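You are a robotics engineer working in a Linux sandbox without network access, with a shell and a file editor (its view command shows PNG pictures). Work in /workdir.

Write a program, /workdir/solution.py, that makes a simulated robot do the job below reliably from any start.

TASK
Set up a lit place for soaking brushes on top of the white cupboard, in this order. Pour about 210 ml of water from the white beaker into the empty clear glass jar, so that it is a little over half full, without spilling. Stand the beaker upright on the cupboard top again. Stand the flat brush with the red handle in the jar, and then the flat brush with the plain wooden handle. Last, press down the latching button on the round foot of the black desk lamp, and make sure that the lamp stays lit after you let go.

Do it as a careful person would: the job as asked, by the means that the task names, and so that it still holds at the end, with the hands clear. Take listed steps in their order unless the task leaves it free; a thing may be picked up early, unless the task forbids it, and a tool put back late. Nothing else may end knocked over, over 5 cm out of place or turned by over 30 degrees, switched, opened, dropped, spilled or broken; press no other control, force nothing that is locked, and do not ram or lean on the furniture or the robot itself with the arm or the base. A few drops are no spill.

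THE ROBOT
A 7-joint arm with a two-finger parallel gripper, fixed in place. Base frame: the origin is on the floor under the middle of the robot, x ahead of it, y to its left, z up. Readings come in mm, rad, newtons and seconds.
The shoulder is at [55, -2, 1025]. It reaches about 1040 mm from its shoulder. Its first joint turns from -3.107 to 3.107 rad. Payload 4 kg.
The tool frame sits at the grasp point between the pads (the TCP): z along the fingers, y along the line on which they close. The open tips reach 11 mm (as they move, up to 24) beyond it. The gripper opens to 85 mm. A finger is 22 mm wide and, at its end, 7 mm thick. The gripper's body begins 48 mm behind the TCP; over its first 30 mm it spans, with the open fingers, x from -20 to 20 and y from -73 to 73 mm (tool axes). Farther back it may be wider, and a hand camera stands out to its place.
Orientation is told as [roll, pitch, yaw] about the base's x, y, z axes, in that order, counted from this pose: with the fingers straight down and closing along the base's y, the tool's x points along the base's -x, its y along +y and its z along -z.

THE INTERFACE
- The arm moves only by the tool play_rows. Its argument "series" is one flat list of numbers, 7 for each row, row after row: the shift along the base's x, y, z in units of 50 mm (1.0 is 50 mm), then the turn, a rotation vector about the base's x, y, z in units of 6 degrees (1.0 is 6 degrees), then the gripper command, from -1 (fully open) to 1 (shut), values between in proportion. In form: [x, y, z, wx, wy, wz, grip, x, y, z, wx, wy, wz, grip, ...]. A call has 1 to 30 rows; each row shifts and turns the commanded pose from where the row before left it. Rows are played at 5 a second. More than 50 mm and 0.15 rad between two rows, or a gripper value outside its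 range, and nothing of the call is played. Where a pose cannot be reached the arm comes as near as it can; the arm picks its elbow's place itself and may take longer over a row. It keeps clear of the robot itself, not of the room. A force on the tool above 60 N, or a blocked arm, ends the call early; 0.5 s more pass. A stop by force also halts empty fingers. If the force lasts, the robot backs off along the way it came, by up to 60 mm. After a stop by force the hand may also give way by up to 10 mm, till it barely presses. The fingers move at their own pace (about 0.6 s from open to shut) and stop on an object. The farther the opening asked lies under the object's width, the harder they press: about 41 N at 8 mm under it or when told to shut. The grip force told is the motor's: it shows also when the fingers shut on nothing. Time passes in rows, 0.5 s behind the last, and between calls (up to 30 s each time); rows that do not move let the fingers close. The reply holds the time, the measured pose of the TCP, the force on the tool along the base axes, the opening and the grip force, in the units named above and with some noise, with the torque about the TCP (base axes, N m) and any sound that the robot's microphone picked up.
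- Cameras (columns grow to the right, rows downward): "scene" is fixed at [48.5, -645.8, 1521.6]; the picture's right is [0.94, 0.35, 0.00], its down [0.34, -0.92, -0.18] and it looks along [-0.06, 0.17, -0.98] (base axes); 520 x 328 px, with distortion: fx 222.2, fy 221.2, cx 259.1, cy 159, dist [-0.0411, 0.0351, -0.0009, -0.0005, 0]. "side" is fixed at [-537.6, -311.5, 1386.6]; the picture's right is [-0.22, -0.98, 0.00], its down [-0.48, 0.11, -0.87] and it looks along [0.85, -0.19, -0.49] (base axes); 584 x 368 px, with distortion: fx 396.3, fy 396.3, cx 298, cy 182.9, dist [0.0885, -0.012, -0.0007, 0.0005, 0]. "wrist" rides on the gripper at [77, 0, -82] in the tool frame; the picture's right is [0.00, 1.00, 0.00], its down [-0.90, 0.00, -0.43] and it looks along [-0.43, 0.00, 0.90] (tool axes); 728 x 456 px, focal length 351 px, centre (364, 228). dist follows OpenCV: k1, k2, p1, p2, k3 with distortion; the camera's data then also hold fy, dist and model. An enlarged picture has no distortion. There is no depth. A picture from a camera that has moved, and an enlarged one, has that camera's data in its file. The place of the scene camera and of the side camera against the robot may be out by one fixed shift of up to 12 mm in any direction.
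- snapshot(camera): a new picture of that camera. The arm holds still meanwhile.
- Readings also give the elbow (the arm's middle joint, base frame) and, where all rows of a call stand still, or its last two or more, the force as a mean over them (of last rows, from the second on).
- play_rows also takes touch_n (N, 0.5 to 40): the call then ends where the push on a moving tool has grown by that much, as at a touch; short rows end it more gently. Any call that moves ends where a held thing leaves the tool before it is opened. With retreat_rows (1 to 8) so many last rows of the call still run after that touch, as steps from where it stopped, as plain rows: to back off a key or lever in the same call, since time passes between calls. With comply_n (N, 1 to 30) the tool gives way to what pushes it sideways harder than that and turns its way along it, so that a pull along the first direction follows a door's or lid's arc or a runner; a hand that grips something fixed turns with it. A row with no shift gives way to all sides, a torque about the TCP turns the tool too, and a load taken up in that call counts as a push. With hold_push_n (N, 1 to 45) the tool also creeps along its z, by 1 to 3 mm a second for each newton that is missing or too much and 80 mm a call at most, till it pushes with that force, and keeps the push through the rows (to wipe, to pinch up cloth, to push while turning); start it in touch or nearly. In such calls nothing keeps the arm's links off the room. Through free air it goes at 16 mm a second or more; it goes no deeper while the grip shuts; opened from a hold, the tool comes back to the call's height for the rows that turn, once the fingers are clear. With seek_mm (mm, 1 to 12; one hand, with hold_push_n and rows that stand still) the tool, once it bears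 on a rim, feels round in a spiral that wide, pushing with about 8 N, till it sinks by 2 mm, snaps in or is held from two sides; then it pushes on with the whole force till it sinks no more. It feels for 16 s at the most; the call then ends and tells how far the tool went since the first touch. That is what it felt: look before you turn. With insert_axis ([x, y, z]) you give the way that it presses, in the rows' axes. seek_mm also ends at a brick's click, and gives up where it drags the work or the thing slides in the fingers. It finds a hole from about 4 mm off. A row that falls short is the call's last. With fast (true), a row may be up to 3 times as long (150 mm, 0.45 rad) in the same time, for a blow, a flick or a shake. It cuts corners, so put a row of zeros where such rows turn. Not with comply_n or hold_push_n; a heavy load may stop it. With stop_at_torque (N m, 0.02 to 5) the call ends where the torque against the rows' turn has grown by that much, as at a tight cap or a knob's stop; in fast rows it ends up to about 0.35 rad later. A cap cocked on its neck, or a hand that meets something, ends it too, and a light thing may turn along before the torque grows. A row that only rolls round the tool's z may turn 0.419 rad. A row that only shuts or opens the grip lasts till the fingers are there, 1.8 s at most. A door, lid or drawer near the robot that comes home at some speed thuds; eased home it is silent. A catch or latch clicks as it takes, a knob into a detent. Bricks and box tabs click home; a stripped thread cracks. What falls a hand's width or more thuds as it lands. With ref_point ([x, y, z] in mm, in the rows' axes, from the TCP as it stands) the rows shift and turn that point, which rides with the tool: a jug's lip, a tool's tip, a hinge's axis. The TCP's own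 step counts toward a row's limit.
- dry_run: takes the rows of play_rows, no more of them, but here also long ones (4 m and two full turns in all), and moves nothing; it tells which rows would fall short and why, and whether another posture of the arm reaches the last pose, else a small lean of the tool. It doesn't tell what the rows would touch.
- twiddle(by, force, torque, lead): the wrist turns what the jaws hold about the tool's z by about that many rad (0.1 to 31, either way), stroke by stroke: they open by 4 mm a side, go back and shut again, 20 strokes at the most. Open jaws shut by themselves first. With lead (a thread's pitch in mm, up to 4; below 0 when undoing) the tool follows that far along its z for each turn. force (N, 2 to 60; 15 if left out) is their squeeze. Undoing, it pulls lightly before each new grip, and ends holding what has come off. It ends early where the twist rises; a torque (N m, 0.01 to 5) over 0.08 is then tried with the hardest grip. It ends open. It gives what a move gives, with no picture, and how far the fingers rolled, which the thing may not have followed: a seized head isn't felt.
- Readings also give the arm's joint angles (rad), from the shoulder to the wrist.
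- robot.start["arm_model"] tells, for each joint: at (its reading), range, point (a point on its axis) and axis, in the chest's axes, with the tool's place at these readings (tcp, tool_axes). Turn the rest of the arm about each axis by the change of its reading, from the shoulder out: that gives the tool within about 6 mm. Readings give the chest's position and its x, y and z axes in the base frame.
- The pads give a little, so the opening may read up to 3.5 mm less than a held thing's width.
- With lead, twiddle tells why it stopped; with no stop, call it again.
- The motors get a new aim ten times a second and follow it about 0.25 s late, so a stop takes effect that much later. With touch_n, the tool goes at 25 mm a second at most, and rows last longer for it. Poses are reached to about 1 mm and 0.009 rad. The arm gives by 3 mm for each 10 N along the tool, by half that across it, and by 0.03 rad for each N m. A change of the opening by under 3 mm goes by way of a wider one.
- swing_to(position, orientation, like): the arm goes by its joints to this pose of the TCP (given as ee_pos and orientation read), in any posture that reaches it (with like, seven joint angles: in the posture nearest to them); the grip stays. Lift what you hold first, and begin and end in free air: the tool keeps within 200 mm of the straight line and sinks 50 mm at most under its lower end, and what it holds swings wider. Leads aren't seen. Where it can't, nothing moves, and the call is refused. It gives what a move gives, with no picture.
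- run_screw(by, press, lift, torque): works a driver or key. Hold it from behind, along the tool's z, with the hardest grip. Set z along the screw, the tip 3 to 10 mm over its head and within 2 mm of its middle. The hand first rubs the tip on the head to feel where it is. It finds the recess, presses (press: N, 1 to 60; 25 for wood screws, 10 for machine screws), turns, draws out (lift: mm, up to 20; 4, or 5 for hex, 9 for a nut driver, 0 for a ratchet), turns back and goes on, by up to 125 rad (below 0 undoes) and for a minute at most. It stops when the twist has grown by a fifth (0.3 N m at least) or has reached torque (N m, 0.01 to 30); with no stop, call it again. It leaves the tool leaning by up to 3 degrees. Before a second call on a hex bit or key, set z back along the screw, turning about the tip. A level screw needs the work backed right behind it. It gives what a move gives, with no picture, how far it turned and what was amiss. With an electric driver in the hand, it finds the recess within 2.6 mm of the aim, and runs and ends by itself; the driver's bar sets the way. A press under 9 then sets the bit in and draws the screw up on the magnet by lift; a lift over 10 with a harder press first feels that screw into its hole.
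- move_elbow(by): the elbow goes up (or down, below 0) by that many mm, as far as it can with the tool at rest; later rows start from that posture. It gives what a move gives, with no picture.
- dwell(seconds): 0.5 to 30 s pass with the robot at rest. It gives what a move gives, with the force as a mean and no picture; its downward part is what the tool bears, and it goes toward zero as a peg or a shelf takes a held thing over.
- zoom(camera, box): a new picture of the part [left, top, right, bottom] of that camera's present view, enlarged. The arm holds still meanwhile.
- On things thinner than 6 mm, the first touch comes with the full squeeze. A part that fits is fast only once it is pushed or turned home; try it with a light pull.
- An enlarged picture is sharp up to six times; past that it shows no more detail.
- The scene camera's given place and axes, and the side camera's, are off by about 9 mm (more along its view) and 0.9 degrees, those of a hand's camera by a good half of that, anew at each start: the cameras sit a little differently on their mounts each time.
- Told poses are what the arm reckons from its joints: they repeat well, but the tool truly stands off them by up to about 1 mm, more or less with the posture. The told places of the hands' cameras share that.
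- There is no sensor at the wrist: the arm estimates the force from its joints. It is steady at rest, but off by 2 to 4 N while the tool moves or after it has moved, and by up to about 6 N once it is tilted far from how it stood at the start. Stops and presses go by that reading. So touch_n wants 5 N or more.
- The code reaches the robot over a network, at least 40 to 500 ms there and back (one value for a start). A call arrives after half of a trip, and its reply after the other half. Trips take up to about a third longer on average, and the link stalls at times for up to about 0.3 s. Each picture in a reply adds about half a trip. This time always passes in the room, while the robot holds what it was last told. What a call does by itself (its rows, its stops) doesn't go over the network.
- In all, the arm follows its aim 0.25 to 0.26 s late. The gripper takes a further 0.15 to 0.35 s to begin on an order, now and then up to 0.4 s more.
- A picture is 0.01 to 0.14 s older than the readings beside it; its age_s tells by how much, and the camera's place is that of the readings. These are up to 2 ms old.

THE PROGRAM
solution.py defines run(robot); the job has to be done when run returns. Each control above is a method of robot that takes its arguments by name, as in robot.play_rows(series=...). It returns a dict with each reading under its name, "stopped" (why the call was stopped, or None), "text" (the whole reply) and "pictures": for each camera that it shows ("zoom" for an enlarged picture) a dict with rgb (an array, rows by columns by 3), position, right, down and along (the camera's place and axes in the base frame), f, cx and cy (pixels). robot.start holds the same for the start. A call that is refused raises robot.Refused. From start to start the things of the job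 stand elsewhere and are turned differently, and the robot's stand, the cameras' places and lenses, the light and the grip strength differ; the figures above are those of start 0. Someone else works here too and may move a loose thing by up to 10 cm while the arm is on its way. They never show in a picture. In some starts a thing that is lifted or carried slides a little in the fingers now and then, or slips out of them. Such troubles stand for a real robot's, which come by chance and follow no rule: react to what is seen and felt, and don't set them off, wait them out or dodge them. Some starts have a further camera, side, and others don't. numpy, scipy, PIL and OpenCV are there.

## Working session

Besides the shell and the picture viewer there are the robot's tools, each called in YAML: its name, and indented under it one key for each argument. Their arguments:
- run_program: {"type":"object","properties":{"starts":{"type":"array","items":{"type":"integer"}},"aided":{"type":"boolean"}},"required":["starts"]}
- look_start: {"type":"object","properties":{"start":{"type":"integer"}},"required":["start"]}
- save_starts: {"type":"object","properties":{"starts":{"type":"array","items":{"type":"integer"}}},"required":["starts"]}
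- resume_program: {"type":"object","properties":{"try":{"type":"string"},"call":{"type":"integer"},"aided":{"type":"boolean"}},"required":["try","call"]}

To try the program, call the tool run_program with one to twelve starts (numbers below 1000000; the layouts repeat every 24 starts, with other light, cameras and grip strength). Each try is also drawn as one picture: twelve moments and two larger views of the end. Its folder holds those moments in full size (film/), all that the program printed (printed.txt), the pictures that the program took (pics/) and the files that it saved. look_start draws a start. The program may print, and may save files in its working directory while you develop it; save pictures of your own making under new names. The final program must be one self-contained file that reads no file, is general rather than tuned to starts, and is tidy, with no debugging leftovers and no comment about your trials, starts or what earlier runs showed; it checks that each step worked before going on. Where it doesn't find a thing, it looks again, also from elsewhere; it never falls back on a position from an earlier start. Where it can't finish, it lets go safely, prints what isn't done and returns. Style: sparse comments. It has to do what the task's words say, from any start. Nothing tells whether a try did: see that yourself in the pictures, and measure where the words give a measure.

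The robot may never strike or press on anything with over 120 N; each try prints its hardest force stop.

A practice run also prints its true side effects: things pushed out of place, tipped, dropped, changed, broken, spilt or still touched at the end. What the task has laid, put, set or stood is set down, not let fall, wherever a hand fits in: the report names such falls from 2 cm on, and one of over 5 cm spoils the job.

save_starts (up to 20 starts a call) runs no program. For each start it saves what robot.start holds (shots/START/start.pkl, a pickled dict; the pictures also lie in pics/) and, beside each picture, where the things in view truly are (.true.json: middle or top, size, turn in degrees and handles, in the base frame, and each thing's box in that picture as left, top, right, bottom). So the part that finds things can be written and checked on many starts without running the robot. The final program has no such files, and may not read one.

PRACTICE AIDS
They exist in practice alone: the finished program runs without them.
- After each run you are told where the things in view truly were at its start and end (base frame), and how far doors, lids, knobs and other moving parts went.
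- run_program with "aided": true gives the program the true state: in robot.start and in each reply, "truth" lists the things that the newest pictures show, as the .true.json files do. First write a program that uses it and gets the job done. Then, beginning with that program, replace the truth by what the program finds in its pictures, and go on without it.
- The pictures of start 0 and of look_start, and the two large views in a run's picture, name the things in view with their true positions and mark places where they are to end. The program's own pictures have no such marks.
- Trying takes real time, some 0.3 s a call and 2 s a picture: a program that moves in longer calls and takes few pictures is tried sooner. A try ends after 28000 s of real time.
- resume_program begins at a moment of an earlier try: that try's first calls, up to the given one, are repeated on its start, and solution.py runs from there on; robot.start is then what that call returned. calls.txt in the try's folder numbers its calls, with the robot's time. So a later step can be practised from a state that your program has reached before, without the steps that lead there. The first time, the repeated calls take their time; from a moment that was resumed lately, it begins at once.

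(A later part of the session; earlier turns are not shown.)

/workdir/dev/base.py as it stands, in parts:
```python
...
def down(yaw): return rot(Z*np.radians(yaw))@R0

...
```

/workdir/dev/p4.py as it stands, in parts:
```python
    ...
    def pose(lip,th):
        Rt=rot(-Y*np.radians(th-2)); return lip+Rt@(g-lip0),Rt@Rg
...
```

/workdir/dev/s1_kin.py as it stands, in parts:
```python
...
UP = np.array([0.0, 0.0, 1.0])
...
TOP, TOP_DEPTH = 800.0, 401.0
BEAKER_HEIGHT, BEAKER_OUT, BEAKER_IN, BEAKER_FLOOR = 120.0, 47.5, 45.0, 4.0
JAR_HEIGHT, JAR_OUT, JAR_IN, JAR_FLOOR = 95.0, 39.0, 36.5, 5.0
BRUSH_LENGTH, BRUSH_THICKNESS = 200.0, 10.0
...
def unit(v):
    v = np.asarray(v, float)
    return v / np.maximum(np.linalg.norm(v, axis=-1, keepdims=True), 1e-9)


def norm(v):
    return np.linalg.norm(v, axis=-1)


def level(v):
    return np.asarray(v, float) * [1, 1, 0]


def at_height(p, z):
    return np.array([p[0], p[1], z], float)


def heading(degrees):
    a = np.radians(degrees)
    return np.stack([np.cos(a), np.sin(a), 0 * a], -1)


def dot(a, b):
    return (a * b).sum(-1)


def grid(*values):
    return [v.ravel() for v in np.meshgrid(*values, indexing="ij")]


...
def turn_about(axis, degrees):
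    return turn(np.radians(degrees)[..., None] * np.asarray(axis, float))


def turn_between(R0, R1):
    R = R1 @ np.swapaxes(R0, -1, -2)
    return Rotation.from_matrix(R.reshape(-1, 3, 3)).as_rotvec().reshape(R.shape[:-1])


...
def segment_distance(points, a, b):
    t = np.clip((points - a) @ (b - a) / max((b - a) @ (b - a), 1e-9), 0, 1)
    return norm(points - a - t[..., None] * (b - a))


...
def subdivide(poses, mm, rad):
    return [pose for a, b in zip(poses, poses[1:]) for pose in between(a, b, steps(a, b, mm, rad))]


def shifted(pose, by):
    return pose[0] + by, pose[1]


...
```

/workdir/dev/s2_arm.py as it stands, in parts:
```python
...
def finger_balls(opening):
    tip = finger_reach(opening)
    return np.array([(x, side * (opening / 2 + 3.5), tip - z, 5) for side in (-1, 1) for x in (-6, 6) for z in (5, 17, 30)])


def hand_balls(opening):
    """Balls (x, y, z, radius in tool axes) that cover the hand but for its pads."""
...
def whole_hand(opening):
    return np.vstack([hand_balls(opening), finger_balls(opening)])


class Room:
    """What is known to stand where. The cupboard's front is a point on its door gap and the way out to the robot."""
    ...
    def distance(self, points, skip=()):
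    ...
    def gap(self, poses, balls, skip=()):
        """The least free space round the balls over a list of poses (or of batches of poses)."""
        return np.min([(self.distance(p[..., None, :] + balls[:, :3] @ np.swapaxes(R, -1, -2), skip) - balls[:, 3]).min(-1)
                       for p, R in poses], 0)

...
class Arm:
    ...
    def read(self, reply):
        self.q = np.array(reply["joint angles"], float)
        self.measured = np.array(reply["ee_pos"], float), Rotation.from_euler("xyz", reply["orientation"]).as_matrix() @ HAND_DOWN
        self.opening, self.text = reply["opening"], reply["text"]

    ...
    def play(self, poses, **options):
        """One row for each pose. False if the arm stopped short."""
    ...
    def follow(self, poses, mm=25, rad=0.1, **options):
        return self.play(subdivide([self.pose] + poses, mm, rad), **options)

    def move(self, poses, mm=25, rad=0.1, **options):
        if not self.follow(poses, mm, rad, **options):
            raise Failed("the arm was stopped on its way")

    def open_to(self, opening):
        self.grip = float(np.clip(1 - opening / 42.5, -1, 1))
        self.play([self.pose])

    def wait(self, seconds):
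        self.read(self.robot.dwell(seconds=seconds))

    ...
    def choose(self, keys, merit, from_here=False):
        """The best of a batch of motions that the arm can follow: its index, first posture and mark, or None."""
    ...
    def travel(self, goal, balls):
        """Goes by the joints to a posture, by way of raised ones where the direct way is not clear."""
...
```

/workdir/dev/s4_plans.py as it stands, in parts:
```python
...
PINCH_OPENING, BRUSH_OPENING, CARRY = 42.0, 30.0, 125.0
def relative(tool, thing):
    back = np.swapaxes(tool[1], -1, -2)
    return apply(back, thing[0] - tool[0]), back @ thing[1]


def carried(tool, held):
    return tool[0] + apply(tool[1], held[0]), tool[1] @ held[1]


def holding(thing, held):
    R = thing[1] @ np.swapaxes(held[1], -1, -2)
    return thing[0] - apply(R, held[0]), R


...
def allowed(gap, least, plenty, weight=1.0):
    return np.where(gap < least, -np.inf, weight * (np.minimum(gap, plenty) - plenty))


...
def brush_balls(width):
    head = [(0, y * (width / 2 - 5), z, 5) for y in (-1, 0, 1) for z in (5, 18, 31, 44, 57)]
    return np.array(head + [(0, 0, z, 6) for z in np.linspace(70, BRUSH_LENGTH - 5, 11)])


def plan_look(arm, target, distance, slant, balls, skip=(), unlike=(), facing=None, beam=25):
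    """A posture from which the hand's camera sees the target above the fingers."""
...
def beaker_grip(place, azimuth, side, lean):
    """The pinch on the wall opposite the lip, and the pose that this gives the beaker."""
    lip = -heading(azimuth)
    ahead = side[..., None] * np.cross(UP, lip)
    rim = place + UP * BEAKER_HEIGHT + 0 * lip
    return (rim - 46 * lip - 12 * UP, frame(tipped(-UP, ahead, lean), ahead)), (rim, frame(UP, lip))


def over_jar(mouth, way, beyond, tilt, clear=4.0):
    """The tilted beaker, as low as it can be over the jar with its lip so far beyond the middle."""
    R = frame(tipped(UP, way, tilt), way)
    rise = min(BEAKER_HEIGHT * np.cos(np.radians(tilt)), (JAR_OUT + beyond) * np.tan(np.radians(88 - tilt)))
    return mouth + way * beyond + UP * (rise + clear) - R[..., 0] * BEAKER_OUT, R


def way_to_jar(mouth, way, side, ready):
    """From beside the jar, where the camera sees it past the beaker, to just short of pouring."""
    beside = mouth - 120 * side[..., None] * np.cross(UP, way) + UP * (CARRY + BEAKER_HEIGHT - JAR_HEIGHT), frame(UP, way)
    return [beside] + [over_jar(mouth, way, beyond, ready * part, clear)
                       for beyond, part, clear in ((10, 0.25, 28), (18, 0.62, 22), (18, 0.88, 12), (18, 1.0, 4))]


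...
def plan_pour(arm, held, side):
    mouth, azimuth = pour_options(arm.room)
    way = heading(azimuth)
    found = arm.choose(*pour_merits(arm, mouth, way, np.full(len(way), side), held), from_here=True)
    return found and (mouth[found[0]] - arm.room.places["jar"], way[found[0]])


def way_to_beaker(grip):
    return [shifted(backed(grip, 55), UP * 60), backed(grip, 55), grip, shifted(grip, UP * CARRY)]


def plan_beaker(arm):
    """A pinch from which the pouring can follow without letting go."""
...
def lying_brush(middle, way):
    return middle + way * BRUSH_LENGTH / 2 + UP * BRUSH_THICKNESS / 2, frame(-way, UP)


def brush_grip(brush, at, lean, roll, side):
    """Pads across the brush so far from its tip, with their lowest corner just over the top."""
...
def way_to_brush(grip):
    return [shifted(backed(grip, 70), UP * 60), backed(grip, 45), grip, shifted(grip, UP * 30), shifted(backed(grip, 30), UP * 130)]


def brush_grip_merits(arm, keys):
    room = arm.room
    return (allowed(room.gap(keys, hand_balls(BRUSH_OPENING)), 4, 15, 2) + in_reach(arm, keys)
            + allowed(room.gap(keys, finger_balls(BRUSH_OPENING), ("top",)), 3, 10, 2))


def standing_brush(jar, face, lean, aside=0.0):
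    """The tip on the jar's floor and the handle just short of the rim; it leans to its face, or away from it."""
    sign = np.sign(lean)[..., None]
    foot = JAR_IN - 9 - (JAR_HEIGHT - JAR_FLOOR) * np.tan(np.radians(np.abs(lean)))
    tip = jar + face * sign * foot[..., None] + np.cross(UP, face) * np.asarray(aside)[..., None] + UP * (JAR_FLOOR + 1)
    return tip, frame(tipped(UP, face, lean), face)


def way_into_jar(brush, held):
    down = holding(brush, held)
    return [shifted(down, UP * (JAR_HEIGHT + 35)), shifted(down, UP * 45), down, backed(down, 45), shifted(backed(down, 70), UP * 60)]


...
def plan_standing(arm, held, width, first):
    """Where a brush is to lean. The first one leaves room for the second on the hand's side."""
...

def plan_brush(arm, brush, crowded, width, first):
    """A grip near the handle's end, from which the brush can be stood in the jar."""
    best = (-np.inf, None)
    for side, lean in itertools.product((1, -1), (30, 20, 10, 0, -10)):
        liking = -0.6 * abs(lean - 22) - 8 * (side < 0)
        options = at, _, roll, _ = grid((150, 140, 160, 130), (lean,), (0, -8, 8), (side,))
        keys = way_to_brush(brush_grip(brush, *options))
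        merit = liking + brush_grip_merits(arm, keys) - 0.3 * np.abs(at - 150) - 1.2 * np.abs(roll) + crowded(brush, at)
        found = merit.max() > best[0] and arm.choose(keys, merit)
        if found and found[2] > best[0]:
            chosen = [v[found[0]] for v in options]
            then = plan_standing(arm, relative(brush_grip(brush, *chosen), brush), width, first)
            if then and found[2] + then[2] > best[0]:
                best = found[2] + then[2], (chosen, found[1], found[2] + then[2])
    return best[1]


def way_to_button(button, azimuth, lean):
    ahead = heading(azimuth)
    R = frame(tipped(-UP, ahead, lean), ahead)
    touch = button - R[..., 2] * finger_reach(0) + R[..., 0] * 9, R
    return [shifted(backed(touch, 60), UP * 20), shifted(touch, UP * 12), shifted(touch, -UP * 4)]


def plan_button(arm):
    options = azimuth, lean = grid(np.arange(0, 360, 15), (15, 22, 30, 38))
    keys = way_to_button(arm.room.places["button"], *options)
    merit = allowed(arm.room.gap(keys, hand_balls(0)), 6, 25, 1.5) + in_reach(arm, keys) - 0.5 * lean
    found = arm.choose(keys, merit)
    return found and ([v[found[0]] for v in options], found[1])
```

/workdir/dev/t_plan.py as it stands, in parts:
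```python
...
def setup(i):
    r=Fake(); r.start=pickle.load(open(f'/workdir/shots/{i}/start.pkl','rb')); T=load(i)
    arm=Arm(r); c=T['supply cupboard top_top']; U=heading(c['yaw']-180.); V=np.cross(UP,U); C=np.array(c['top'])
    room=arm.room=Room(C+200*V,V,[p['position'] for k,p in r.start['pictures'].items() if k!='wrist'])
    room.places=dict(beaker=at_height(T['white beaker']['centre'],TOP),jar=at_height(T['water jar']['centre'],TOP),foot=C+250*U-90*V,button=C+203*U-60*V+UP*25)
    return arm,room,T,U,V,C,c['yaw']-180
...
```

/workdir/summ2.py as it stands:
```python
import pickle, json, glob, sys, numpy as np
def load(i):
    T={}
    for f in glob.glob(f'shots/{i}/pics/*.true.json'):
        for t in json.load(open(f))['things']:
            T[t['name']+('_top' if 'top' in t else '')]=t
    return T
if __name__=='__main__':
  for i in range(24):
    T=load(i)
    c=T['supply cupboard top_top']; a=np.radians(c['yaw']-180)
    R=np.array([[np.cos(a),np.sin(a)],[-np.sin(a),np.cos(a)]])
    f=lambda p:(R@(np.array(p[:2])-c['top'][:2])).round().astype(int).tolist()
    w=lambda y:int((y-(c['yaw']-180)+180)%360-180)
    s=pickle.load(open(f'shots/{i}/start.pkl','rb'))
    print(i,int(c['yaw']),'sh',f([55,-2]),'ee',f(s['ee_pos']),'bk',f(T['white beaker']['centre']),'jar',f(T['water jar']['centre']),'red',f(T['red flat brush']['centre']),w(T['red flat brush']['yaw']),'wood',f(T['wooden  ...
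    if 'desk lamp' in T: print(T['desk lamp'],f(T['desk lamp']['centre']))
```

```bash
cd /workdir && python3 - <<'E'
s=open('dev/s4_plans.py').read()
s=s.replace("itertools.product((1, -1), (30, 20, 10, 0, -10))","itertools.product((1,), (20, 30, 10, 0))").replace(" - 8 * (side < 0)","")
a=s.index('def plan_brush'); b=s.index('def way_to_button')
s=s[:a]+'''def lying_gap(points, others):
    """Free space between points and the brushes that lie about."""
    return np.min([np.full(points.shape[:-1], 99.0)] + [
        segment_distance(level(points), level(p), level(p + R[:, 2] * length)) - half
        for p, R in others for length, half in ((60, 15), (BRUSH_LENGTH, 7))], 0)


def brush_grip_options(arm, brush, others, *options):
    keys = way_to_brush(brush_grip(brush, *options))
    p, R = keys[2]
    pads = p[:, None] + finger_balls(BRUSH_OPENING)[[0, 3, 6, 9], :3] @ R.swapaxes(1, 2)
    return keys, brush_grip_merits(arm, keys) + allowed(lying_gap(pads, others).min(1) - 5, 1, 8, 2) - 1.2 * np.abs(options[2])


def plan_brush(arm, brush, others, width, first):
    """A grip near the handle's end, from which the brush can be stood in the jar."""
    best = (-55, None)
    for lean in (20, 30, 10, 0):
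        options = grid((150, 140, 160, 130), (lean,), (0, -8, 8), (1,))
        keys, merit = brush_grip_options(arm, brush, others, *options)
        merit += -0.6 * abs(lean - 22) - 0.3 * np.abs(options[0] - 150)
        found = merit.max() > best[0] and arm.choose(keys, merit)
        if found and found[2] > best[0]:
            chosen = [v[found[0]] for v in options]
            then = plan_standing(arm, relative(brush_grip(brush, *chosen), brush), width, first)
            mark = then and found[2] + max(then[2], -25)
            if then and mark > best[0]:
                best = mark, (chosen, found[1], mark)
    return best[1]


def plan_relay(arm, brush, others, width, first):
    """For a brush that lies awkwardly: any grip on it, and a better place to lay it."""
    room = arm.room
    ends = [dot(room.places[name] - room.front, room.along) for name in ("beaker", "jar", "foot")]
    along, back, azimuth = grid(np.arange(min(ends) + 100, max(ends), 40), np.arange(60, 380, 40), np.arange(0, 360, 20))
    places = lying_brush(room.front + room.along * along[:, None] - room.out * back[:, None], heading(azimuth))
    points = places[0][:, None] + places[1][:, None, :, 2] * np.linspace(0, BRUSH_LENGTH, 9)[:, None]
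    free = np.min([room.distance(points, ("top",)) - 12, lying_gap(points, others), dot(room.front - points, room.out)], 0).min(1)
    usual = [np.full(len(free), v) for v in (150, 20, 0, 1)]
    liking = (allowed(free, 22, 40) + brush_grip_options(arm, places, others, *usual)[1]
              - 0.04 * norm(points[:, 4] - brush[0] - brush[1][:, 2] * 100) - 2 * norm(turn_between(brush[1], places[1])))
    options = grid((85, 75, 100, 120, 140), (0, -15, 15, -30, 30, -45), (0, -8, 8), (1, -1))
    keys, merit = brush_grip_options(arm, brush, others, *options)
    keys, merit = keys[:4], merit - 0.15 * np.abs(options[0] - 85) - 0.25 * np.abs(options[1])
    held = relative(keys[2], brush)
    for i in np.argsort(-liking)[:40]:
        place = places[0][i], places[1][i]
        if not np.isfinite(liking[i]):
            break
        carry = way_to_lay(keys[3], holding(place, held))
        clear = room.gap([carried(pose, held) for pose in subdivide([keys[3]] + carry[:2], 40, 0.25)], brush_balls(width), ("top",))
        more = brush_grip_options(arm, place, others, *options)[1] + allowed(clear, min(room.gap([brush], brush_balls(width), ("top",)) - 1, 8), 8)
        found = arm.choose(keys + carry, merit + more + allowed(room.gap(subdivide([keys[3]] + carry, 40, 0.25), hand_balls(12)), 4, 15))
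        then = found and plan_brush(arm, place, others, width, first)
        if then and then[2] > -38:
            return [v[found[0]] for v in options], found[1], place
    return None


def way_to_lay(lifted, down):
    towards = unit(level(down[0] - lifted[0])) * np.minimum(norm(level(down[0] - lifted[0])), 45)[..., None]
    return [shifted(lifted, towards + UP * 10), shifted(down, UP * 40), down]


'''+s[b:]
open('dev/s4_plans.py','w').write(s)
E
cat > dev/t_plan2.py <<'E'
exec(open('/workdir/dev/t_plan.py').read().split("if __name__")[0])
np.set_printoptions(precision=2,suppress=True,linewidth=200)
for i in map(int,sys.argv[1:]) if sys.argv[1:] else range(24):
    arm,room,T,U,V,C,y0=setup(i)
    w=lambda v:int((np.degrees(np.arctan2(v[1],v[0]))-y0+180)%360-180)
    uv=lambda p:(int((p-C)@U),int((p-C)@V))
    arm.q=np.array([-.8,.1,0,1.7,0,1.,0])
    B={wd:lying_brush(at_height(T[name]['centre'],TOP),heading(T[name]['yaw'])) for name,wd in (('red flat brush',24),('wooden paste brush',30))}
    for wd in (24,30):
        t=time.time(); br=B[wd]; others=[B[30]] if wd==24 else []
        f=plan_brush(arm,br,others,wd,wd==24)
        if not f:
            r=plan_relay(arm,br,others,wd,wd==24)
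            if not r: print(i,wd,'NO RELAY','%.1fs'%(time.time()-t)); continue
            print(i,wd,'  relay',np.array(r[0]),r[1],uv(br[0]+br[1][:,2]*100),w(-br[1][:,2]),'->',uv(r[2][0]+r[2][1][:,2]*100),w(-r[2][1][:,2]),'%.1fs'%(time.time()-t))
            br=r[2]; f=plan_brush(arm,br,others,wd,wd==24)
        held=relative(brush_grip(br,*f[0]),br)
        g=plan_standing(arm,held,wd,wd==24)
        print(i,wd,np.array(f[0]),int(f[-1]),g and (w(g[0][0]),int(g[0][1]),int(g[2])),'%.1fs'%(time.time()-t))
        if g:
            b=standing_brush(room.places['jar'],*g[0]); room.standing+=[(b[0],b[0]+b[1][:,2]*200)]+[(b[0]+s*b[1][:,1]*6,b[0]+s*b[1][:,1]*6+b[1][:,2]*60) for s in (-1,1)]
E
python3 dev/t_plan2.py
```

```text
0 24 [130   0  -8   1] -38 (60, -9, -6) 0.1s
0 30 [150  20   0   1] -12 (80, 14, -4) 0.2s
1 24 [150  10  -8   1] -27 (25, -14, -4) 0.2s
1 30 [150  20   0   1] -14 (55, 9, -6) 0.3s
2 24 [150   0   8   1] -33 (40, -14, -5) 0.2s
2 30   relay [120   0   0  -1] [-1.39  0.95 -0.5   0.71  0.4   1.54  2.56] (-127, -92) 85 -> (-124, -100) -20 0.5s
2 30 [150  20   0   1] -13 (40, 9, -8) 0.8s
3 24 [150  20   0   1] -9 (135, -14, -3) 0.2s
3 30   relay [85  0  0  1] [-0.48  0.8   0.    0.94 -0.    1.4  -0.45] (-21, -40) 82 -> (-36, -19) -5 0.6s
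3 30 [150  30   0   1] -14 (125, 9, -6) 0.9s
4 24   relay [ 75 -15  -8   1] [-0.85  0.5   0.    1.54 -0.04  0.81 -0.38] (71, 31) 109 -> (47, 60) 60 0.3s
4 24 [160  20  -8   1] -24 (50, -14, -4) 0.4s
4 30   relay [75 15 -8 -1] [-1.22  0.89  0.    0.8  -0.24  1.28  1.47] (-34, -142) 10 -> (-73, -100) -20 0.5s
4 30 [150  20   0   1] -11 (60, 9, -6) 0.8s
5 24 [150   0  -8   1] -29 (45, -14, -4) 0.1s
5 30 [150  10   8   1] -27 (45, 9, -6) 0.3s
6 24 [150  20   0   1] -30 (145, 14, -25) 0.2s
6 30 [150  10   0   1] -35 (35, 9, -19) 0.2s
7 24   relay [100   0   0   1] [-0.26  0.63  0.    1.25  0.    1.25 -0.63] (67, -68) 84 -> (67, 19) 35 0.3s
7 24 [150  20   0   1] -7 (15, -14, -4) 0.4s
7 30   relay [85  0  0  1] [-0.53  0.48  0.    1.53  0.    1.13 -0.43] (-89, -72) 80 -> (-92, -60) -5 0.5s
7 30 [150  20   0   1] -11 (25, 9, -7) 0.8s
8 24 [150  20   0   1] -9 (50, -14, -3) 0.2s
8 30 [150  20   0   1] -13 (70, 9, -6) 0.2s
9 24 [150  20   0   1] -12 (155, -14, -4) 0.1s
9 30   relay [ 85 -15   0   1] [-0.59  0.62  0.    1.31 -0.24  1.06  1.03] (3, -126) 154 -> (-7, -20) 155 0.5s
9 30 [150  10   0   1] -35 (125, 9, -31) 0.7s
10 24 [160  30   8   1] -53 (115, -14, -3) 0.1s
10 30   relay [85  0  0  1] [-0.51  0.57  0.    1.37 -0.    1.2  -0.77] (-20, -55) 62 -> (-9, -60) 15 0.5s
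10 30 [150  20   0   1] -14 (135, 9, -6) 0.7s
11 24 [150  10   0   1] -14 (20, -14, -4) 0.2s
11 30 [150  20   0   1] -11 (50, 9, -6) 0.3s
12 24   relay [75  0  0 -1] [-0.87  0.91  0.    0.72 -0.    1.51 -1.22] (88, 25) -120 -> (96, 20) -80 0.3s
12 24 [150  30   0   1] -28 (40, -9, -19) 0.6s
12 30 [150   0   0   1] -26 (70, 9, -10) 0.2s
13 24 [150  10   0   1] -14 (5, -14, -4) 0.2s
13 30 [160  20   0   1] -21 (25, 9, -7) 0.2s
14 24 [150  20   0   1] -12 (15, -14, -3) 0.2s
14 30 [150  20  -8   1] -41 (5, 9, -6) 0.3s
15 24 [150  20   0   1] -16 (155, -14, -4) 0.2s
15 30   relay [85  0 -8 -1] [-0.44  0.68  0.    1.18  0.    1.14  1.56] (-12, -133) 19 -> (16, -100) -25 0.4s
15 30 [150  20   0   1] -12 (135, 9, -7) 0.6s
16 24 [150  10   0   1] -14 (25, -14, -4) 0.2s
16 30   relay [75  0  8  1] [-0.58  0.63  0.    1.26  0.11  1.15  0.75] (-156, -140) 147 -> (-130, -99) -165 0.4s
16 30 [150  20   0   1] -11 (25, 9, -6) 0.7s
17 24 [150  20   0   1] -33 (55, 14, -28) 0.2s
17 30   relay [85  0  0  1] [-0.49  0.8   0.    0.95 -0.    1.4  -0.19] (-25, -42) 96 -> (-11, -19) -5 0.8s
17 30 [150  20   0   1] -29 (165, 9, -41) 1.1s
18 24 [150  20   0   1] -7 (25, -14, -4) 0.2s
18 30 [150  20   0   1] -12 (45, 9, -7) 0.3s
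19 24 [130   0  -8   1] -36 (20, -14, -4) 0.1s
19 30 [150  20   0   1] -12 (50, 9, -6) 0.3s
20 24 [150  30   0   1] -29 (35, -9, -7) 0.2s
20 30   relay [75  0  0 -1] [-0.38  0.67  0.    1.19  0.    1.28  1.91] (49, -127) 43 -> (-4, -100) -25 0.5s
20 30 [150  20   0   1] -27 (55, 14, -22) 0.8s
21 24 [150  20   0   1] -10 (25, -14, -4) 0.1s
21 30 [150  10   0   1] -21 (35, 9, -9) 0.3s
22 24 [150  10  -8   1] -23 (145, -14, -4) 0.2s
22 30 [150  10   0   1] -28 (165, 9, -17) 0.2s
23 24 [150  10   0   1] -31 (25, -9, -16) 0.3s
23 30 [150  20  -8   1] -22 (35, 14, -4) 0.2s
```

```bash
cd /workdir && cat > dev/aid.py <<'E'

import pickle, os, re, traceback
np.set_printoptions(precision=2,suppress=True,linewidth=200)
NAMES={'beaker':'white beaker','jar':'water jar','red':'red flat brush','wood':'wooden paste brush','switch':'desk lamp switch'}
class Job:
    def __init__(s,robot):
        s.robot=robot; s.arm=Arm(robot); s.log=[]; s.out=open('out.txt','w'); s.T={}
        s.note(robot.start)
        c=s.T['supply cupboard top_top']; s.U=heading(c['yaw']-180.); s.V=np.cross(UP,s.U); s.C=np.array(c['top'])
        s.room=s.arm.room=Room(s.C+200*s.V,s.V,[p['position'] for k,p in robot.start['pictures'].items() if k!='wrist'])
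        s.room.places['foot']=s.C+250*s.U-90*s.V; s.room.places['button']=s.C+203*s.U-60*s.V+25*UP
        s.update()
        s.rng=np.random.default_rng(int(re.search(r'start(\d+)',os.getcwd()).group(1)))
    def say(s,*a): print(*a,file=s.out,flush=True)
    def note(s,r):
        s.seen={t['name']+('_top' if 'top' in t else ''):t for t in r['truth']}; s.T.update(s.seen)
    def update(s):
        for k in ('beaker','jar'):
            t=s.T[NAMES[k]]
            if t['foot_top_z'][0]<803:
                p=at_height(t['centre'],TOP)
                if k in s.room.places and norm(p-s.room.places[k])>3: s.say('MOVED',k,p-s.room.places[k])
                s.room.places[k]=p
    def brush(s,k):
        t=s.T[NAMES[k]]; return lying_brush(at_height(t['centre'],TOP),heading(t['yaw']))
    def snap(s,tag,cam='wrist',box=None):
        r=s.robot.zoom(camera=cam,box=[int(b) for b in box]) if box is not None else s.robot.snapshot(camera=cam)
        s.note(r); s.update()
        s.log.append((tag,r['pictures']['zoom' if box is not None else cam],dict(s.T),s.arm.measured,s.arm.opening,list(s.seen)))
        return s.log[-1][1]
    def zoom(s,tag,cam,P,half):
        p=s.robot.start['pictures'][cam] if cam!='wrist' else s.log[-1][1]
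        d=P-p['position']; z=d@p['along']; u=p['cx']+p['f']*(d@p['right'])/z; v=p['cy']+p['f']*(d@p['down'])/z; h=half*p['f']/z
        H,W=p['rgb'].shape[:2]; u=np.clip(u,1.5*h+1,W-1.5*h-1); v=np.clip(v,h+1,H-h-1)
        try: s.snap(tag,cam,[u-1.5*h,v-h,u+1.5*h,v+h])
        except s.robot.Refused as e: s.say('zoom refused',e)
    def look(s,tag,target,distance,slant,**kw):
        balls=whole_hand(s.arm.opening)
        q=plan_look(s.arm,target,distance,slant,balls,**kw)
        if q is None: s.say('NO LOOK',tag); return
        s.arm.travel(q,balls); s.say(tag,'want',q,'got',s.arm.q); s.snap(tag); return s.arm.pose[1]
    def survey(s):
        room=s.room; u0=dot(s.arm.kinematics.shoulder-room.front,room.along)
        for du,back in ((0,270),(0,110),(220,200)):
            s.look('wide',room.front+room.along*(u0+du)-room.out*back,420,15,facing=-room.out)
        for k,h in (('jar',JAR_HEIGHT),('beaker',BEAKER_HEIGHT)):
            un=[]
            for dist,slant in ((190,8),(240,30)):
                R=s.look(k,room.places[k]+UP*h,dist,slant,skip=(k,),unlike=un,beam=45)
                if R is not None: un.append(R)
    def pour(s):
        arm,room=s.arm,s.room
        for attempt in range(3):
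            opt,q,*_=plan_beaker(arm); s.say('beaker',opt,q); was=room.places['beaker'].copy()
            grip,bk=beaker_grip(was,*opt); keys=way_to_beaker(grip)
            arm.open_to(PINCH_OPENING); arm.travel(q,whole_hand(PINCH_OPENING)); arm.move(keys[:1]); s.snap('b_hover')
            if norm(room.places['beaker']-was)>3: continue
            arm.move(keys[1:2],20); s.snap('b_entry')
            if norm(room.places['beaker']-was)>3: arm.move(keys[:1]); continue
            break
        arm.move([grip],12); arm.open_to(0); s.say('opening',arm.opening)
        arm.move([shifted(grip,UP*25)],8); s.snap('b_low'); arm.move(keys[3:],20); s.snap('b_lift'); s.say('opening',arm.opening)
        held=relative(grip,bk); side=opt[1]
        sag=turn_about(bk[1][:,1],2.0); ahead=level(grip[1][:,0])
        held=relative(grip,(grip[0]+sag@(bk[0]-grip[0])+unit(ahead)*3-bk[1][:,0],sag@bk[1]))
        t=s.T['white beaker']; w=carried(arm.measured,held); s.say('true',t['centre'],t['tilt'],'thought',w[0]-w[1][:,2]*60)
        for attempt in range(3):
            offset,way=plan_pour(arm,held,side); jar=room.places['jar'].copy(); mouth=jar+offset; s.say('pour',offset,way)
            path=[holding(b,held) for b in way_to_jar(mouth,way,np.array(side),43.)]
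            arm.move(path[:1],18,.06); s.snap('beside')
            if norm(room.places['jar']-jar)>3: continue
            arm.move(path[1:3],15,.045); s.snap('near')
            if norm(room.places['jar']-jar)>3: arm.move(path[1::-1],15,.045); continue
            break
        arm.move(path[3:4],10,.03); arm.move(path[4:],4,.01); arm.wait(1.5); s.snap('ready')
        t=s.T['white beaker']; w=carried(arm.measured,held); s.say('true',t['centre'],t['tilt'],'thought',w[0]-w[1][:,2]*60,np.degrees(np.arccos(w[1][2,2])))
        at=lambda b,th,c=4.: holding(over_jar(mouth,way,b,th,c),held)
        end=float(s.rng.choice([73,74,75,76])); s.say('END',end); th=56.; n=int(round((end-th)/9*5))
        seq=[at(17,43+13/3),at(15,43+26/3),at(9,th)]+[at(3,th+(end-th)*i/n) for i in range(1,n+1)]+[at(7,end-7),at(13,end-13),at(22,end-15)]
        s.say('poured',arm.play(seq),arm.q); arm.wait(2); s.snap('after')
        t=s.T['white beaker']; w=carried(arm.measured,held); s.say('true',t['centre'],t['tilt'],'thought',w[0]-w[1][:,2]*60,np.degrees(np.arccos(w[1][2,2])))
        arm.move([at(22,35,15)],10,.04); arm.move(path[2::-1],18,.06); s.snap('back')
        down=holding(bk,held)
        arm.move([shifted(down,UP*CARRY),shifted(down,UP*12)],20,.08); s.snap('b_down')
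        t=s.T['white beaker']; w=carried(arm.measured,held); s.say('true',t['centre'],t['tilt'],'thought',w[0]-w[1][:,2]*60,np.degrees(np.arccos(w[1][2,2])))
        ok=arm.follow([shifted(down,-UP*5)],2,touch_n=8); s.say('set',ok,arm.measured[0]-down[0],arm.text.splitlines()[3])
        arm.open_to(PINCH_OPENING); arm.move(way_to_beaker(arm.pose)[1::-1],15); s.snap('b_left')
        un=[]
        for slant in (20,45):
            R=s.look('level',room.places['jar']+UP*70,210,slant,skip=('jar',),beam=45)
        s.zoom('level_side','side',room.places['jar']+UP*50,70)
    def inhand(s,k,held,tag):
        t=s.T[NAMES[k]]; w=carried(s.arm.measured,held); s.say(tag,'seen',NAMES[k] in s.seen,'err(tool)',s.arm.measured[1].T@(t['centre']-w[0]-w[1][:,2]*100),'op',s.arm.opening,{a:b for a,b in t.items() if a not in('name','box')})
    def pick(s,k,opt,q,br):
        arm=s.arm; grip=brush_grip(br,*opt); keys=way_to_brush(grip)
        arm.open_to(BRUSH_OPENING); arm.travel(q,whole_hand(BRUSH_OPENING)); arm.move(keys[:1]); s.snap(k+'_hover')
        if norm(s.brush(k)[0]-br[0])>4: s.say('MOVED',k); return None
        arm.move(keys[1:2],20); s.snap(k+'_entry')
        if norm(s.brush(k)[0]-br[0])>4: s.say('MOVED late',k); arm.move(keys[:1]); return None
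        arm.move([shifted(grip,UP*5)],12)
        ok=arm.follow([shifted(grip,-UP*8)],1.5,touch_n=6); dz=arm.measured[0]-grip[0]; s.say('touch',ok,dz,arm.text.splitlines()[3])
        arm.move([shifted(grip,UP*np.clip(dz[2]+3.0,-1,4))],3); s.say('at',arm.measured[0]-grip[0])
        arm.open_to(0); s.say('opening',arm.opening,arm.text.splitlines()[3])
        held=relative(arm.measured,br)
        arm.move(keys[3:4],8); s.snap(k+'_low'); s.inhand(k,held,'low')
        if arm.opening<4: s.say('LOST'); arm.open_to(BRUSH_OPENING); arm.move(keys[4:]); return None
        return held,keys
    def stand(s,k,width):
        arm,room=s.arm,s.room; first=k=='red'
        for attempt in range(6):
            br=s.brush(k); s.look(k+'_look',br[0]+br[1][:,2]*100,250,8); br=s.brush(k)
            others=[s.brush('wood')] if first else []
            f=plan_brush(arm,br,others,width,first)
            if not f:
                opt,q,place=plan_relay(arm,br,others,width,first); s.say('relay',opt,q,place[0])
                got=s.pick(k,opt,q,br)
                if not got: continue
                held,keys=got; down=holding(place,held); way=way_to_lay(keys[3],down)
                arm.move(way[:2],20,.1); arm.move([shifted(down,UP*7)],10); s.snap(k+'_lay'); s.inhand(k,held,'lay')
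                ok=arm.follow([shifted(down,-UP*1)],1.5,touch_n=6); s.say('lay',ok,arm.measured[0]-down[0])
                arm.open_to(BRUSH_OPENING); arm.move(way_to_brush(arm.pose)[1::-1],15); s.snap(k+'_laid'); s.say('laid err',s.brush(k)[0]-place[0])
                continue
            s.say('grip',k,f)
            got=s.pick(k,f[0],f[1],br)
            if not got: continue
            held,keys=got
            arm.move(keys[4:],20); s.snap(k+'_lift'); s.inhand(k,held,'lift')
            b=brush_balls(width); balls=np.vstack([whole_hand(10),np.c_[held[0]+b[:,:3]@held[1].T,b[:,3]]])
            for again in range(3):
                jar=room.places['jar'].copy()
                opt,q,_=plan_standing(arm,held,width,first); s.say('stand',opt,q)
                goal=standing_brush(jar,*opt); way=way_into_jar(goal,held)
                arm.travel(q,balls); arm.move(way[:1]); s.snap(k+'_over'); s.inhand(k,held,'over'); s.zoom(k+'_over_s','side',jar+UP*150,170)
                if norm(room.places['jar']-jar)<3: break
            if arm.opening<4: s.say('LOST'); s.snap('scene','scene'); continue
            ok=arm.follow([shifted(way[2],UP*8)],8,touch_n=7); s.say('in',ok,arm.measured[0]-way[2][0])
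            ok=arm.follow([shifted(way[2],-UP*6)],1.5,touch_n=5); s.say('floor',ok,arm.measured[0]-way[2][0],arm.text.splitlines()[3])
            if not ok: arm.move([shifted(arm.pose,UP*2)],2)
            s.snap(k+'_in'); s.inhand(k,held,'in')
            arm.open_to(BRUSH_OPENING); arm.move(way[3:],12); s.snap(k+'_left')
            s.say('thought',goal[0]+goal[1][:,2]*100,goal[1][:,2],'true',s.T[NAMES[k]]); s.zoom(k+'_left_s','side',jar+UP*100,130)
            p,R=goal; room.standing+=[(p,p+R[:,2]*200)]+[(p+y*R[:,1]*(width/2-6),p+y*R[:,1]*(width/2-6)+R[:,2]*60) for y in (-1,1)]
            s.look(k+'_stood',jar+UP*110,290,20,skip=('jar','standing')); s.say('true',s.T[NAMES[k]])
            return
    def light(s):
        arm,room=s.arm,s.room; b=room.places['button']
        arm.open_to(85)
        s.look('foot',room.places['foot']+UP*20,300,25,skip=('foot',))
        for slant in (15,40):
            s.look('button',b,170,slant,skip=('foot',)); s.zoom('button_z','wrist',b,35)
        s.snap('dark','scene')
        opt,q,_=plan_button(arm); keys=way_to_button(b,*opt); s.say('button',opt,q)
        arm.open_to(0); arm.travel(q,whole_hand(0)); arm.move(keys[:1]); s.snap('dark'); arm.move(keys[1:2],15)
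        ok=arm.follow([shifted(keys[2],-UP*5)],1.5,touch_n=10); s.say('press',ok,arm.measured[0]-keys[2][0]-4*UP,arm.text)
        s.snap('pressed'); s.say(s.T['desk lamp switch'])
        arm.move(keys[1::-1],10); s.say(arm.text); s.snap('lit'); s.snap('lit','scene'); s.say(s.T['desk lamp switch'])
        s.look('end',room.places['jar']+UP*110,330,30,skip=('jar','standing'))
def run(robot):
    j=Job(robot)
    try:
        j.survey(); j.pour(); j.stand('red',24); j.stand('wood',30); j.light()
    except Exception:
        print(traceback.format_exc()[-700:], j.arm.text[-400:])
    pickle.dump(j.log,open('log.pkl','wb'))
E
cat dev/s1_kin.py dev/s2_arm.py dev/s4_plans.py dev/aid.py > solution.py && python3 -c "import solution"
```

```text
(no output)
```

run_program:
  starts: [3,8]
  aided: true

```text
start 3: the program ran to its end; ended at 237 s after 148 calls; force stops 0; side effects: none; picture: runs/011_start3/film.png
truly, at the start (base frame, mm): white beaker middle [383.0, -505.0, 860.0], turned 106.0 degrees; water jar middle [578.0, -457.0, 847.0], turned 2.0 degrees; supply cupboard top top [600.0, -246.0, 800.0], turned -135.0 degrees; red flat brush middle [573.0, -120.0, 805.0], turned -45.0 degrees; water jar top [578.0, -457.0, 805.0], turned 2.0 degrees; wooden paste brush middle [613.0, -290.0, 805.0], turned 127.0 degrees; desk lamp switch middle [786.0, -144.0, 822.0], slid to -0.0 (shut 0.0, open 2.0)
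truly, at the end (base frame, mm): white beaker middle [380.0, -503.0, 860.0], turned 103.0 degrees; water jar middle [578.0, -457.0, 847.0], turned 2.0 degrees; supply cupboard top top [600.0, -246.0, 800.0], turned -135.0 degrees; red flat brush middle [606.0, -457.0, 892.0], turned -161.0 degrees; water jar top [578.0, -457.0, 805.0], turned 2.0 degrees; wooden paste brush middle [547.0, -452.0, 904.0], turned -8.0 degrees; desk lamp switch middle [786.0, -144.0, 822.0], slid to -0.0 (shut 0.0, open 2.0); desk lamp middle [768.0, -60.0, 1028.0], turned -135.0 degrees; paint rag middle [467.0, -289.0, 801.0], its own corners [[321.0, -291.0, 801.0], [458.0, -429.0, 801.0], [599.0, -292.0, 802.0], [462.0, -153.0, 802.0]], 100% lying open; left supply cupboard door middle [591.0, 44.0, 541.0], turned to 0.0 degrees (shut 0.0, open 108.0)
truly, parts that move: desk lamp switch slides from 0 (shut) to 2 (open) mm: -0 at the start, -0 to -0 on the way, -0 at the end; right supply cupboard door turns from 0 (shut) to 108 (open) degrees: 0 at the start, 0 to 0 on the way, 0 at the end; left supply cupboard door turns from 0 (shut) to 108 (open) degrees: 0 at the start, 0 to 0 on the way, 0 at the end
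Traceback (most recent call last):
  File "solution.py", line 811, in run
    j.survey(); j.pour(); j.stand('red',24); j.stand('wood',30); j.light()
                                                                 ~~~~~~~^^
  File "solution.py", line 802, in light
    opt,q,_=plan_button(arm); keys=way_to_button(b,*opt); s.say('button',opt,q)
    ^^^^^^^
ValueError: not enough values to unpack (expected 3, got 2)
 clock: 236.4
ee_pos: [712.4, -156.7, 881.1]
orientation: [-0.705, 0.162, 2.479]
contact_force: [0.2, 0.1, 0.0]
ft_torque: [-0.08, 0.15, 0.21]
opening: 85.2
gripper_force: 0.1
joint angles: [-0.541, 0.871, -0.019, 1.318, 2.251, -0.913, -2.662]
elbow: [332.9, -170.0, 1296.1]
chest position: [0.0, 0.0, 1024.9]
chest axes: [[1.0, 0.0, 0.0], [0.0, 1.0, 0.0], [0.0, 0.0, 1.0]]

start 8: the program ran to its end; ended at 197 s after 127 calls; force stops 0; side effects: none; picture: runs/011_start8/film.png
truly, at the start (base frame, mm): white beaker middle [62.0, -482.0, 860.0], turned 166.0 degrees; water jar middle [209.0, -627.0, 847.0], turned -168.0 degrees; supply cupboard top top [400.0, -498.0, 800.0], turned 180.0 degrees; red flat brush middle [466.0, -481.0, 805.0], turned -71.0 degrees; water jar top [209.0, -627.0, 805.0], turned -168.0 degrees; wooden paste brush middle [349.0, -590.0, 805.0], turned -80.0 degrees; desk lamp switch middle [603.0, -558.0, 822.0], slid to -0.0 (shut 0.0, open 2.0); paint rag middle [275.0, -434.0, 801.0], its own corners [[171.0, -332.0, 801.0], [170.0, -527.0, 801.0], [367.0, -529.0, 801.0], [368.0, -335.0, 802.0]], 100% lying open
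truly, at the end (base frame, mm): white beaker middle [60.0, -482.0, 860.0], turned 164.0 degrees; water jar middle [209.0, -627.0, 847.0], turned -168.0 degrees; supply cupboard top top [400.0, -498.0, 800.0], turned 180.0 degrees; red flat brush middle [237.0, -633.0, 891.0], turned 155.0 degrees; water jar top [209.0, -627.0, 805.0], turned -168.0 degrees; wooden paste brush middle [178.0, -622.0, 904.0], turned -10.0 degrees; desk lamp switch middle [603.0, -558.0, 822.0], slid to -0.0 (shut 0.0, open 2.0); desk lamp middle [650.0, -486.0, 1028.0], turned 180.0 degrees; paint rag middle [275.0, -434.0, 801.0], its own corners [[171.0, -332.0, 801.0], [170.0, -527.0, 801.0], [367.0, -530.0, 802.0], [368.0, -335.0, 802.0]], 100% lying open; left supply cupboard door middle [599.0, -287.0, 541.0], turned to 0.0 degrees (shut 0.0, open 108.0)
truly, parts that move: desk lamp switch slides from 0 (shut) to 2 (open) mm: -0 at the start, -0 to -0 on the way, -0 at the end; left supply cupboard door turns from 0 (shut) to 108 (open) degrees: 0 at the start, 0 to 0 on the way, 0 at the end; right supply cupboard door turns from 0 (shut) to 108 (open) degrees: 0 at the start, 0 to 0 on the way, 0 at the end
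Traceback (most recent call last):
  File "solution.py", line 811, in run
    j.survey(); j.pour(); j.stand('red',24); j.stand('wood',30); j.light()
                                                                 ~~~~~~~^^
  File "solution.py", line 802, in light
    opt,q,_=plan_button(arm); keys=way_to_button(b,*opt); s.say('button',opt,q)
    ^^^^^^^
ValueError: not enough values to unpack (expected 3, got 2)
 clock: 196.4
ee_pos: [532.9, -532.1, 881.1]
orientation: [-0.707, 0.166, 1.955]
contact_force: [-0.8, -0.7, -0.6]
ft_torque: [0.04, -0.04, -0.16]
opening: 85.2
gripper_force: 0.0
joint angles: [-1.138, 0.993, -0.023, 1.047, -0.803, 1.058, 0.398]
elbow: [203.0, -322.2, 1254.8]
chest position: [-0.1, 0.1, 1024.8]
chest axes: [[1.0, 0.0, 0.0], [0.0, 1.0, 0.0], [0.0, 0.0, 1.0]]
```

```bash
cd /workdir; cut -c1-330 runs/011_start3/out.txt
```

```text
wide want [-0.42  0.45  0.    1.17  0.39  1.38 -0.64] got [-0.43  0.45 -0.02  1.16  0.4   1.38 -0.64]
wide want [-0.35  0.28  0.    1.37  0.34  1.49 -0.7 ] got [-0.37  0.28 -0.03  1.38  0.35  1.5  -0.71]
wide want [-0.61  0.42  0.    1.12 -0.17  1.43 -0.44] got [-0.62  0.42 -0.03  1.11 -0.15  1.43 -0.45]
jar want [-0.75  0.64  0.    1.18 -0.08  1.08 -0.29] got [-0.73  0.64  0.03  1.17 -0.11  1.09 -0.27]
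jar want [-0.61  0.48  0.    1.38  0.29  0.89  0.99] got [-0.62  0.48 -0.01  1.38  0.3   0.89  0.98]
beaker want [-1.01  0.46  0.    1.37  0.04  1.12  0.48] got [-1.    0.46  0.02  1.37  0.03  1.12  0.49]
beaker want [-1.21  0.29  0.    1.58 -0.39  0.96 -0.69] got [-1.22  0.29 -0.    1.59 -0.39  0.95 -0.69]
beaker [np.int64(170), np.int64(-1), np.int64(35)] [-0.75  0.37  0.    1.7   0.7   0.84 -1.41]
opening 8.4
opening 8.0
true [377.0, -505.0, 983.0] 2 thought [ 379.93 -506.71  983.69]
pour [ 0.  0. 95.] [0.64 0.77 0.  ]
true [538.0, -503.0, 946.0] 43 thought [ 540.69 -501.12  944.89] 42.84657698777461
END 76.0
poured True [-0.27  0.76  0.2   1.48  1.31  0.92 -0.84]
true [541.0, -499.0, 945.0] 61 thought [ 543.83 -497.71  942.53] 60.93047844250183
true [379.0, -502.0, 871.0] 1 thought [ 382.42 -503.5   871.76] 0.2822736576038431
set False [-0.4   1.13  0.77] contact_force: [0.2, 0.4, 1.5]
MOVED beaker [-3.  2.  0.]
level want [-0.45  0.57  0.    1.51  0.61  0.8  -0.93] got [-0.46  0.57 -0.02  1.51  0.62  0.81 -0.94]
level want [-0.31  0.58  0.    1.9   1.48  0.71 -1.21] got [-0.29  0.57  0.04  1.9   1.46  0.69 -1.2 ]
red_look want [ 0.04  0.34  0.    1.84  0.38  0.78 -1.35] got [ 0.03  0.34 -0.02  1.84  0.4   0.78 -1.37]
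grip red ([np.int64(150), np.int64(20), np.int64(0), np.int64(1)], array([0.03, 0.3 , 0.  , 1.89, 0.38, 0.74, 2.07]), np.float64(-9.711276486812046))
touch False [ 0.13  0.27 -2.19] contact_force: [-1.7, 0.5, 2.1]
at [-0.27  0.27 -0.09]
opening 9.6 contact_force: [-1.1, 0.4, 0.7]
low seen True err(tool) [ 0.64 -0.65  0.51] op 9.6 {'centre': [572.0, -120.0, 834.0], 'size': [200.0, 24.0, 10.0], 'yaw': -45.0, 'tilt': 2, 'foot_top_z': [829.0, 840.0]}
lift seen True err(tool) [ 0.14 -0.01  0.16] op 9.6 {'centre': [566.0, -113.0, 963.0], 'size': [200.0, 24.0, 10.0], 'yaw': -45.0, 'tilt': 2, 'foot_top_z': [957.0, 968.0]}
stand (array([-0.98, -0.17,  0.  ]), np.int64(-14)) [-1.05  0.7   0.    1.13 -1.02  1.14  1.6 ]
over seen True err(tool) [0.68 0.6  0.04] op 9.6 {'centre': [607.0, -452.0, 1034.0], 'size': [200.0, 24.0, 10.0], 'yaw': -169.0, 'tilt': 76, 'foot_top_z': [936.0, 1132.0]}
in True [ 0.22 -0.04  7.93]
floor False [ 0.12 -0.04 -2.17] contact_force: [0.2, 1.5, 1.2]
in seen True err(tool) [ 1.09  0.26 -0.46] op 9.6 {'centre': [607.0, -452.0, 904.0], 'size': [200.0, 24.0, 10.0], 'yaw': -170.0, 'tilt': 76, 'foot_top_z': [806.0, 1002.0]}
thought [ 606.81 -451.92  903.03] [0.24 0.04 0.97] true {'name': 'red flat brush', 'centre': [602.0, -457.0, 886.0], 'size': [200.0, 24.0, 10.0], 'yaw': -173.0, 'tilt': 54, 'foot_top_z': [802.0, 971.0]}
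red_stood want [-1.1   0.51  0.    1.26 -0.55  1.16  1.27] got [-1.1   0.5   0.    1.26 -0.55  1.16  1.27]
true {'name': 'red flat brush', 'centre': [602.0, -457.0, 886.0], 'size': [200.0, 24.0, 10.0], 'yaw': -173.0, 'tilt': 54, 'foot_top_z': [802.0, 971.0]}
wood_look want [-0.72  0.6   0.    1.38 -0.32  1.04  0.84] got [-0.71  0.59  0.01  1.39 -0.33  1.03  0.85]
relay [np.int64(85), np.int64(0), np.int64(0), np.int64(1)] [-0.48  0.8   0.    0.94 -0.    1.4  -0.45] [ 664.38 -222.23  805.  ]
touch False [ 0.63  0.02 -1.1 ] contact_force: [-1.6, 0.9, 0.8]
at [-1.17  0.32  1.5 ]
opening 9.6 contact_force: [-0.5, 0.6, -0.1]
low seen True err(tool) [0.58 1.34 0.54] op 9.6 {'centre': [612.0, -291.0, 833.0], 'size': [200.0, 30.0, 10.0], 'yaw': 127.0, 'tilt': 4, 'foot_top_z': [828.0, 839.0]}
lay seen True err(tool) [0.74 0.35 0.16] op 9.6 {'centre': [586.0, -287.0, 812.0], 'size': [200.0, 30.0, 10.0], 'yaw': 39.0, 'tilt': 4, 'foot_top_z': [806.0, 818.0]}
lay True [-0.47 -0.18  0.7 ]
laid err [-0.66 -0.84  0.  ]
wood_look want [-0.33  0.66  0.    1.21  0.2   1.24 -0.77] got [-0.31  0.66  0.02  1.21  0.18  1.24 -0.76]
grip wood ([np.int64(150), np.int64(30), np.int64(0), np.int64(1)], array([-0.93,  0.69,  0.  ,  1.31, -0.56,  1.22, -1.31]), np.float64(-14.114123960075458))
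touch False [ 0.2  -0.09 -1.14] contact_force: [-0.9, 1.8, 0.3]
at [-0.3   0.01  1.56]
opening 9.6 contact_force: [-1.1, 2.1, -0.9]
low seen True err(tool) [-0.56  0.39 -0.49] op 9.6 {'centre': [586.0, -286.0, 834.0], 'size': [200.0, 30.0, 10.0], 'yaw': 39.0, 'tilt': 2, 'foot_top_z': [826.0, 842.0]}
lift seen True err(tool) [-0.66  0.26 -0.15] op 9.6 {'centre': [574.0, -295.0, 960.0], 'size': [200.0, 30.0, 10.0], 'yaw': 39.0, 'tilt': 2, 'foot_top_z': [953.0, 968.0]}
stand (array([-0.98,  0.17,  0.  ]), np.int64(9)) [-1.17  0.46  0.    1.78  1.53 -0.9  -0.99]
over seen True err(tool) [-0.9   1.11 -0.52] op 9.6 {'centre': [549.0, -453.0, 1034.0], 'size': [200.0, 30.0, 10.0], 'yaw': -10.0, 'tilt': 101, 'foot_top_z': [935.0, 1133.0]}
in True [0.18 0.   8.05]
floor False [ 0.08 -0.4  -0.45] contact_force: [1.0, 3.0, 2.1]
in seen True err(tool) [-2.47  0.57 -2.82] op 9.6 {'centre': [546.0, -452.0, 905.0], 'size': [200.0, 30.0, 10.0], 'yaw': -8.0, 'tilt': 99, 'foot_top_z': [806.0, 1005.0]}
thought [ 549.55 -451.98  904.77] [-0.15  0.03  0.99] true {'name': 'wooden paste brush', 'centre': [547.0, -452.0, 904.0], 'size': [200.0, 30.0, 10.0], 'yaw': -8.0, 'tilt': 99, 'foot_top_z': [804.0, 1004.0]}
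wood_stood want [-1.1   0.51  0.    1.26  2.59 -1.16 -1.87] got [-1.05  0.5   0.08  1.26  2.55 -1.18 -1.85]
true {'name': 'wooden paste brush', 'centre': [547.0, -452.0, 904.0], 'size': [200.0, 30.0, 10.0], 'yaw': -8.0, 'tilt': 99, 'foot_top_z': [804.0, 1004.0]}
foot want [-0.48  0.55  0.    1.79  1.74 -0.47 -0.78] got [-0.48  0.56  0.    1.79  1.74 -0.48 -0.78]
button want [-0.44  0.85  0.    1.2   2.62 -0.87 -1.88] got [-0.41  0.85  0.07  1.2   2.55 -0.89 -1.84]
button want [-0.53  0.87  0.    1.32  2.23 -0.92 -2.64] got [-0.54  0.87 -0.02  1.32  2.25 -0.91 -2.66]
```

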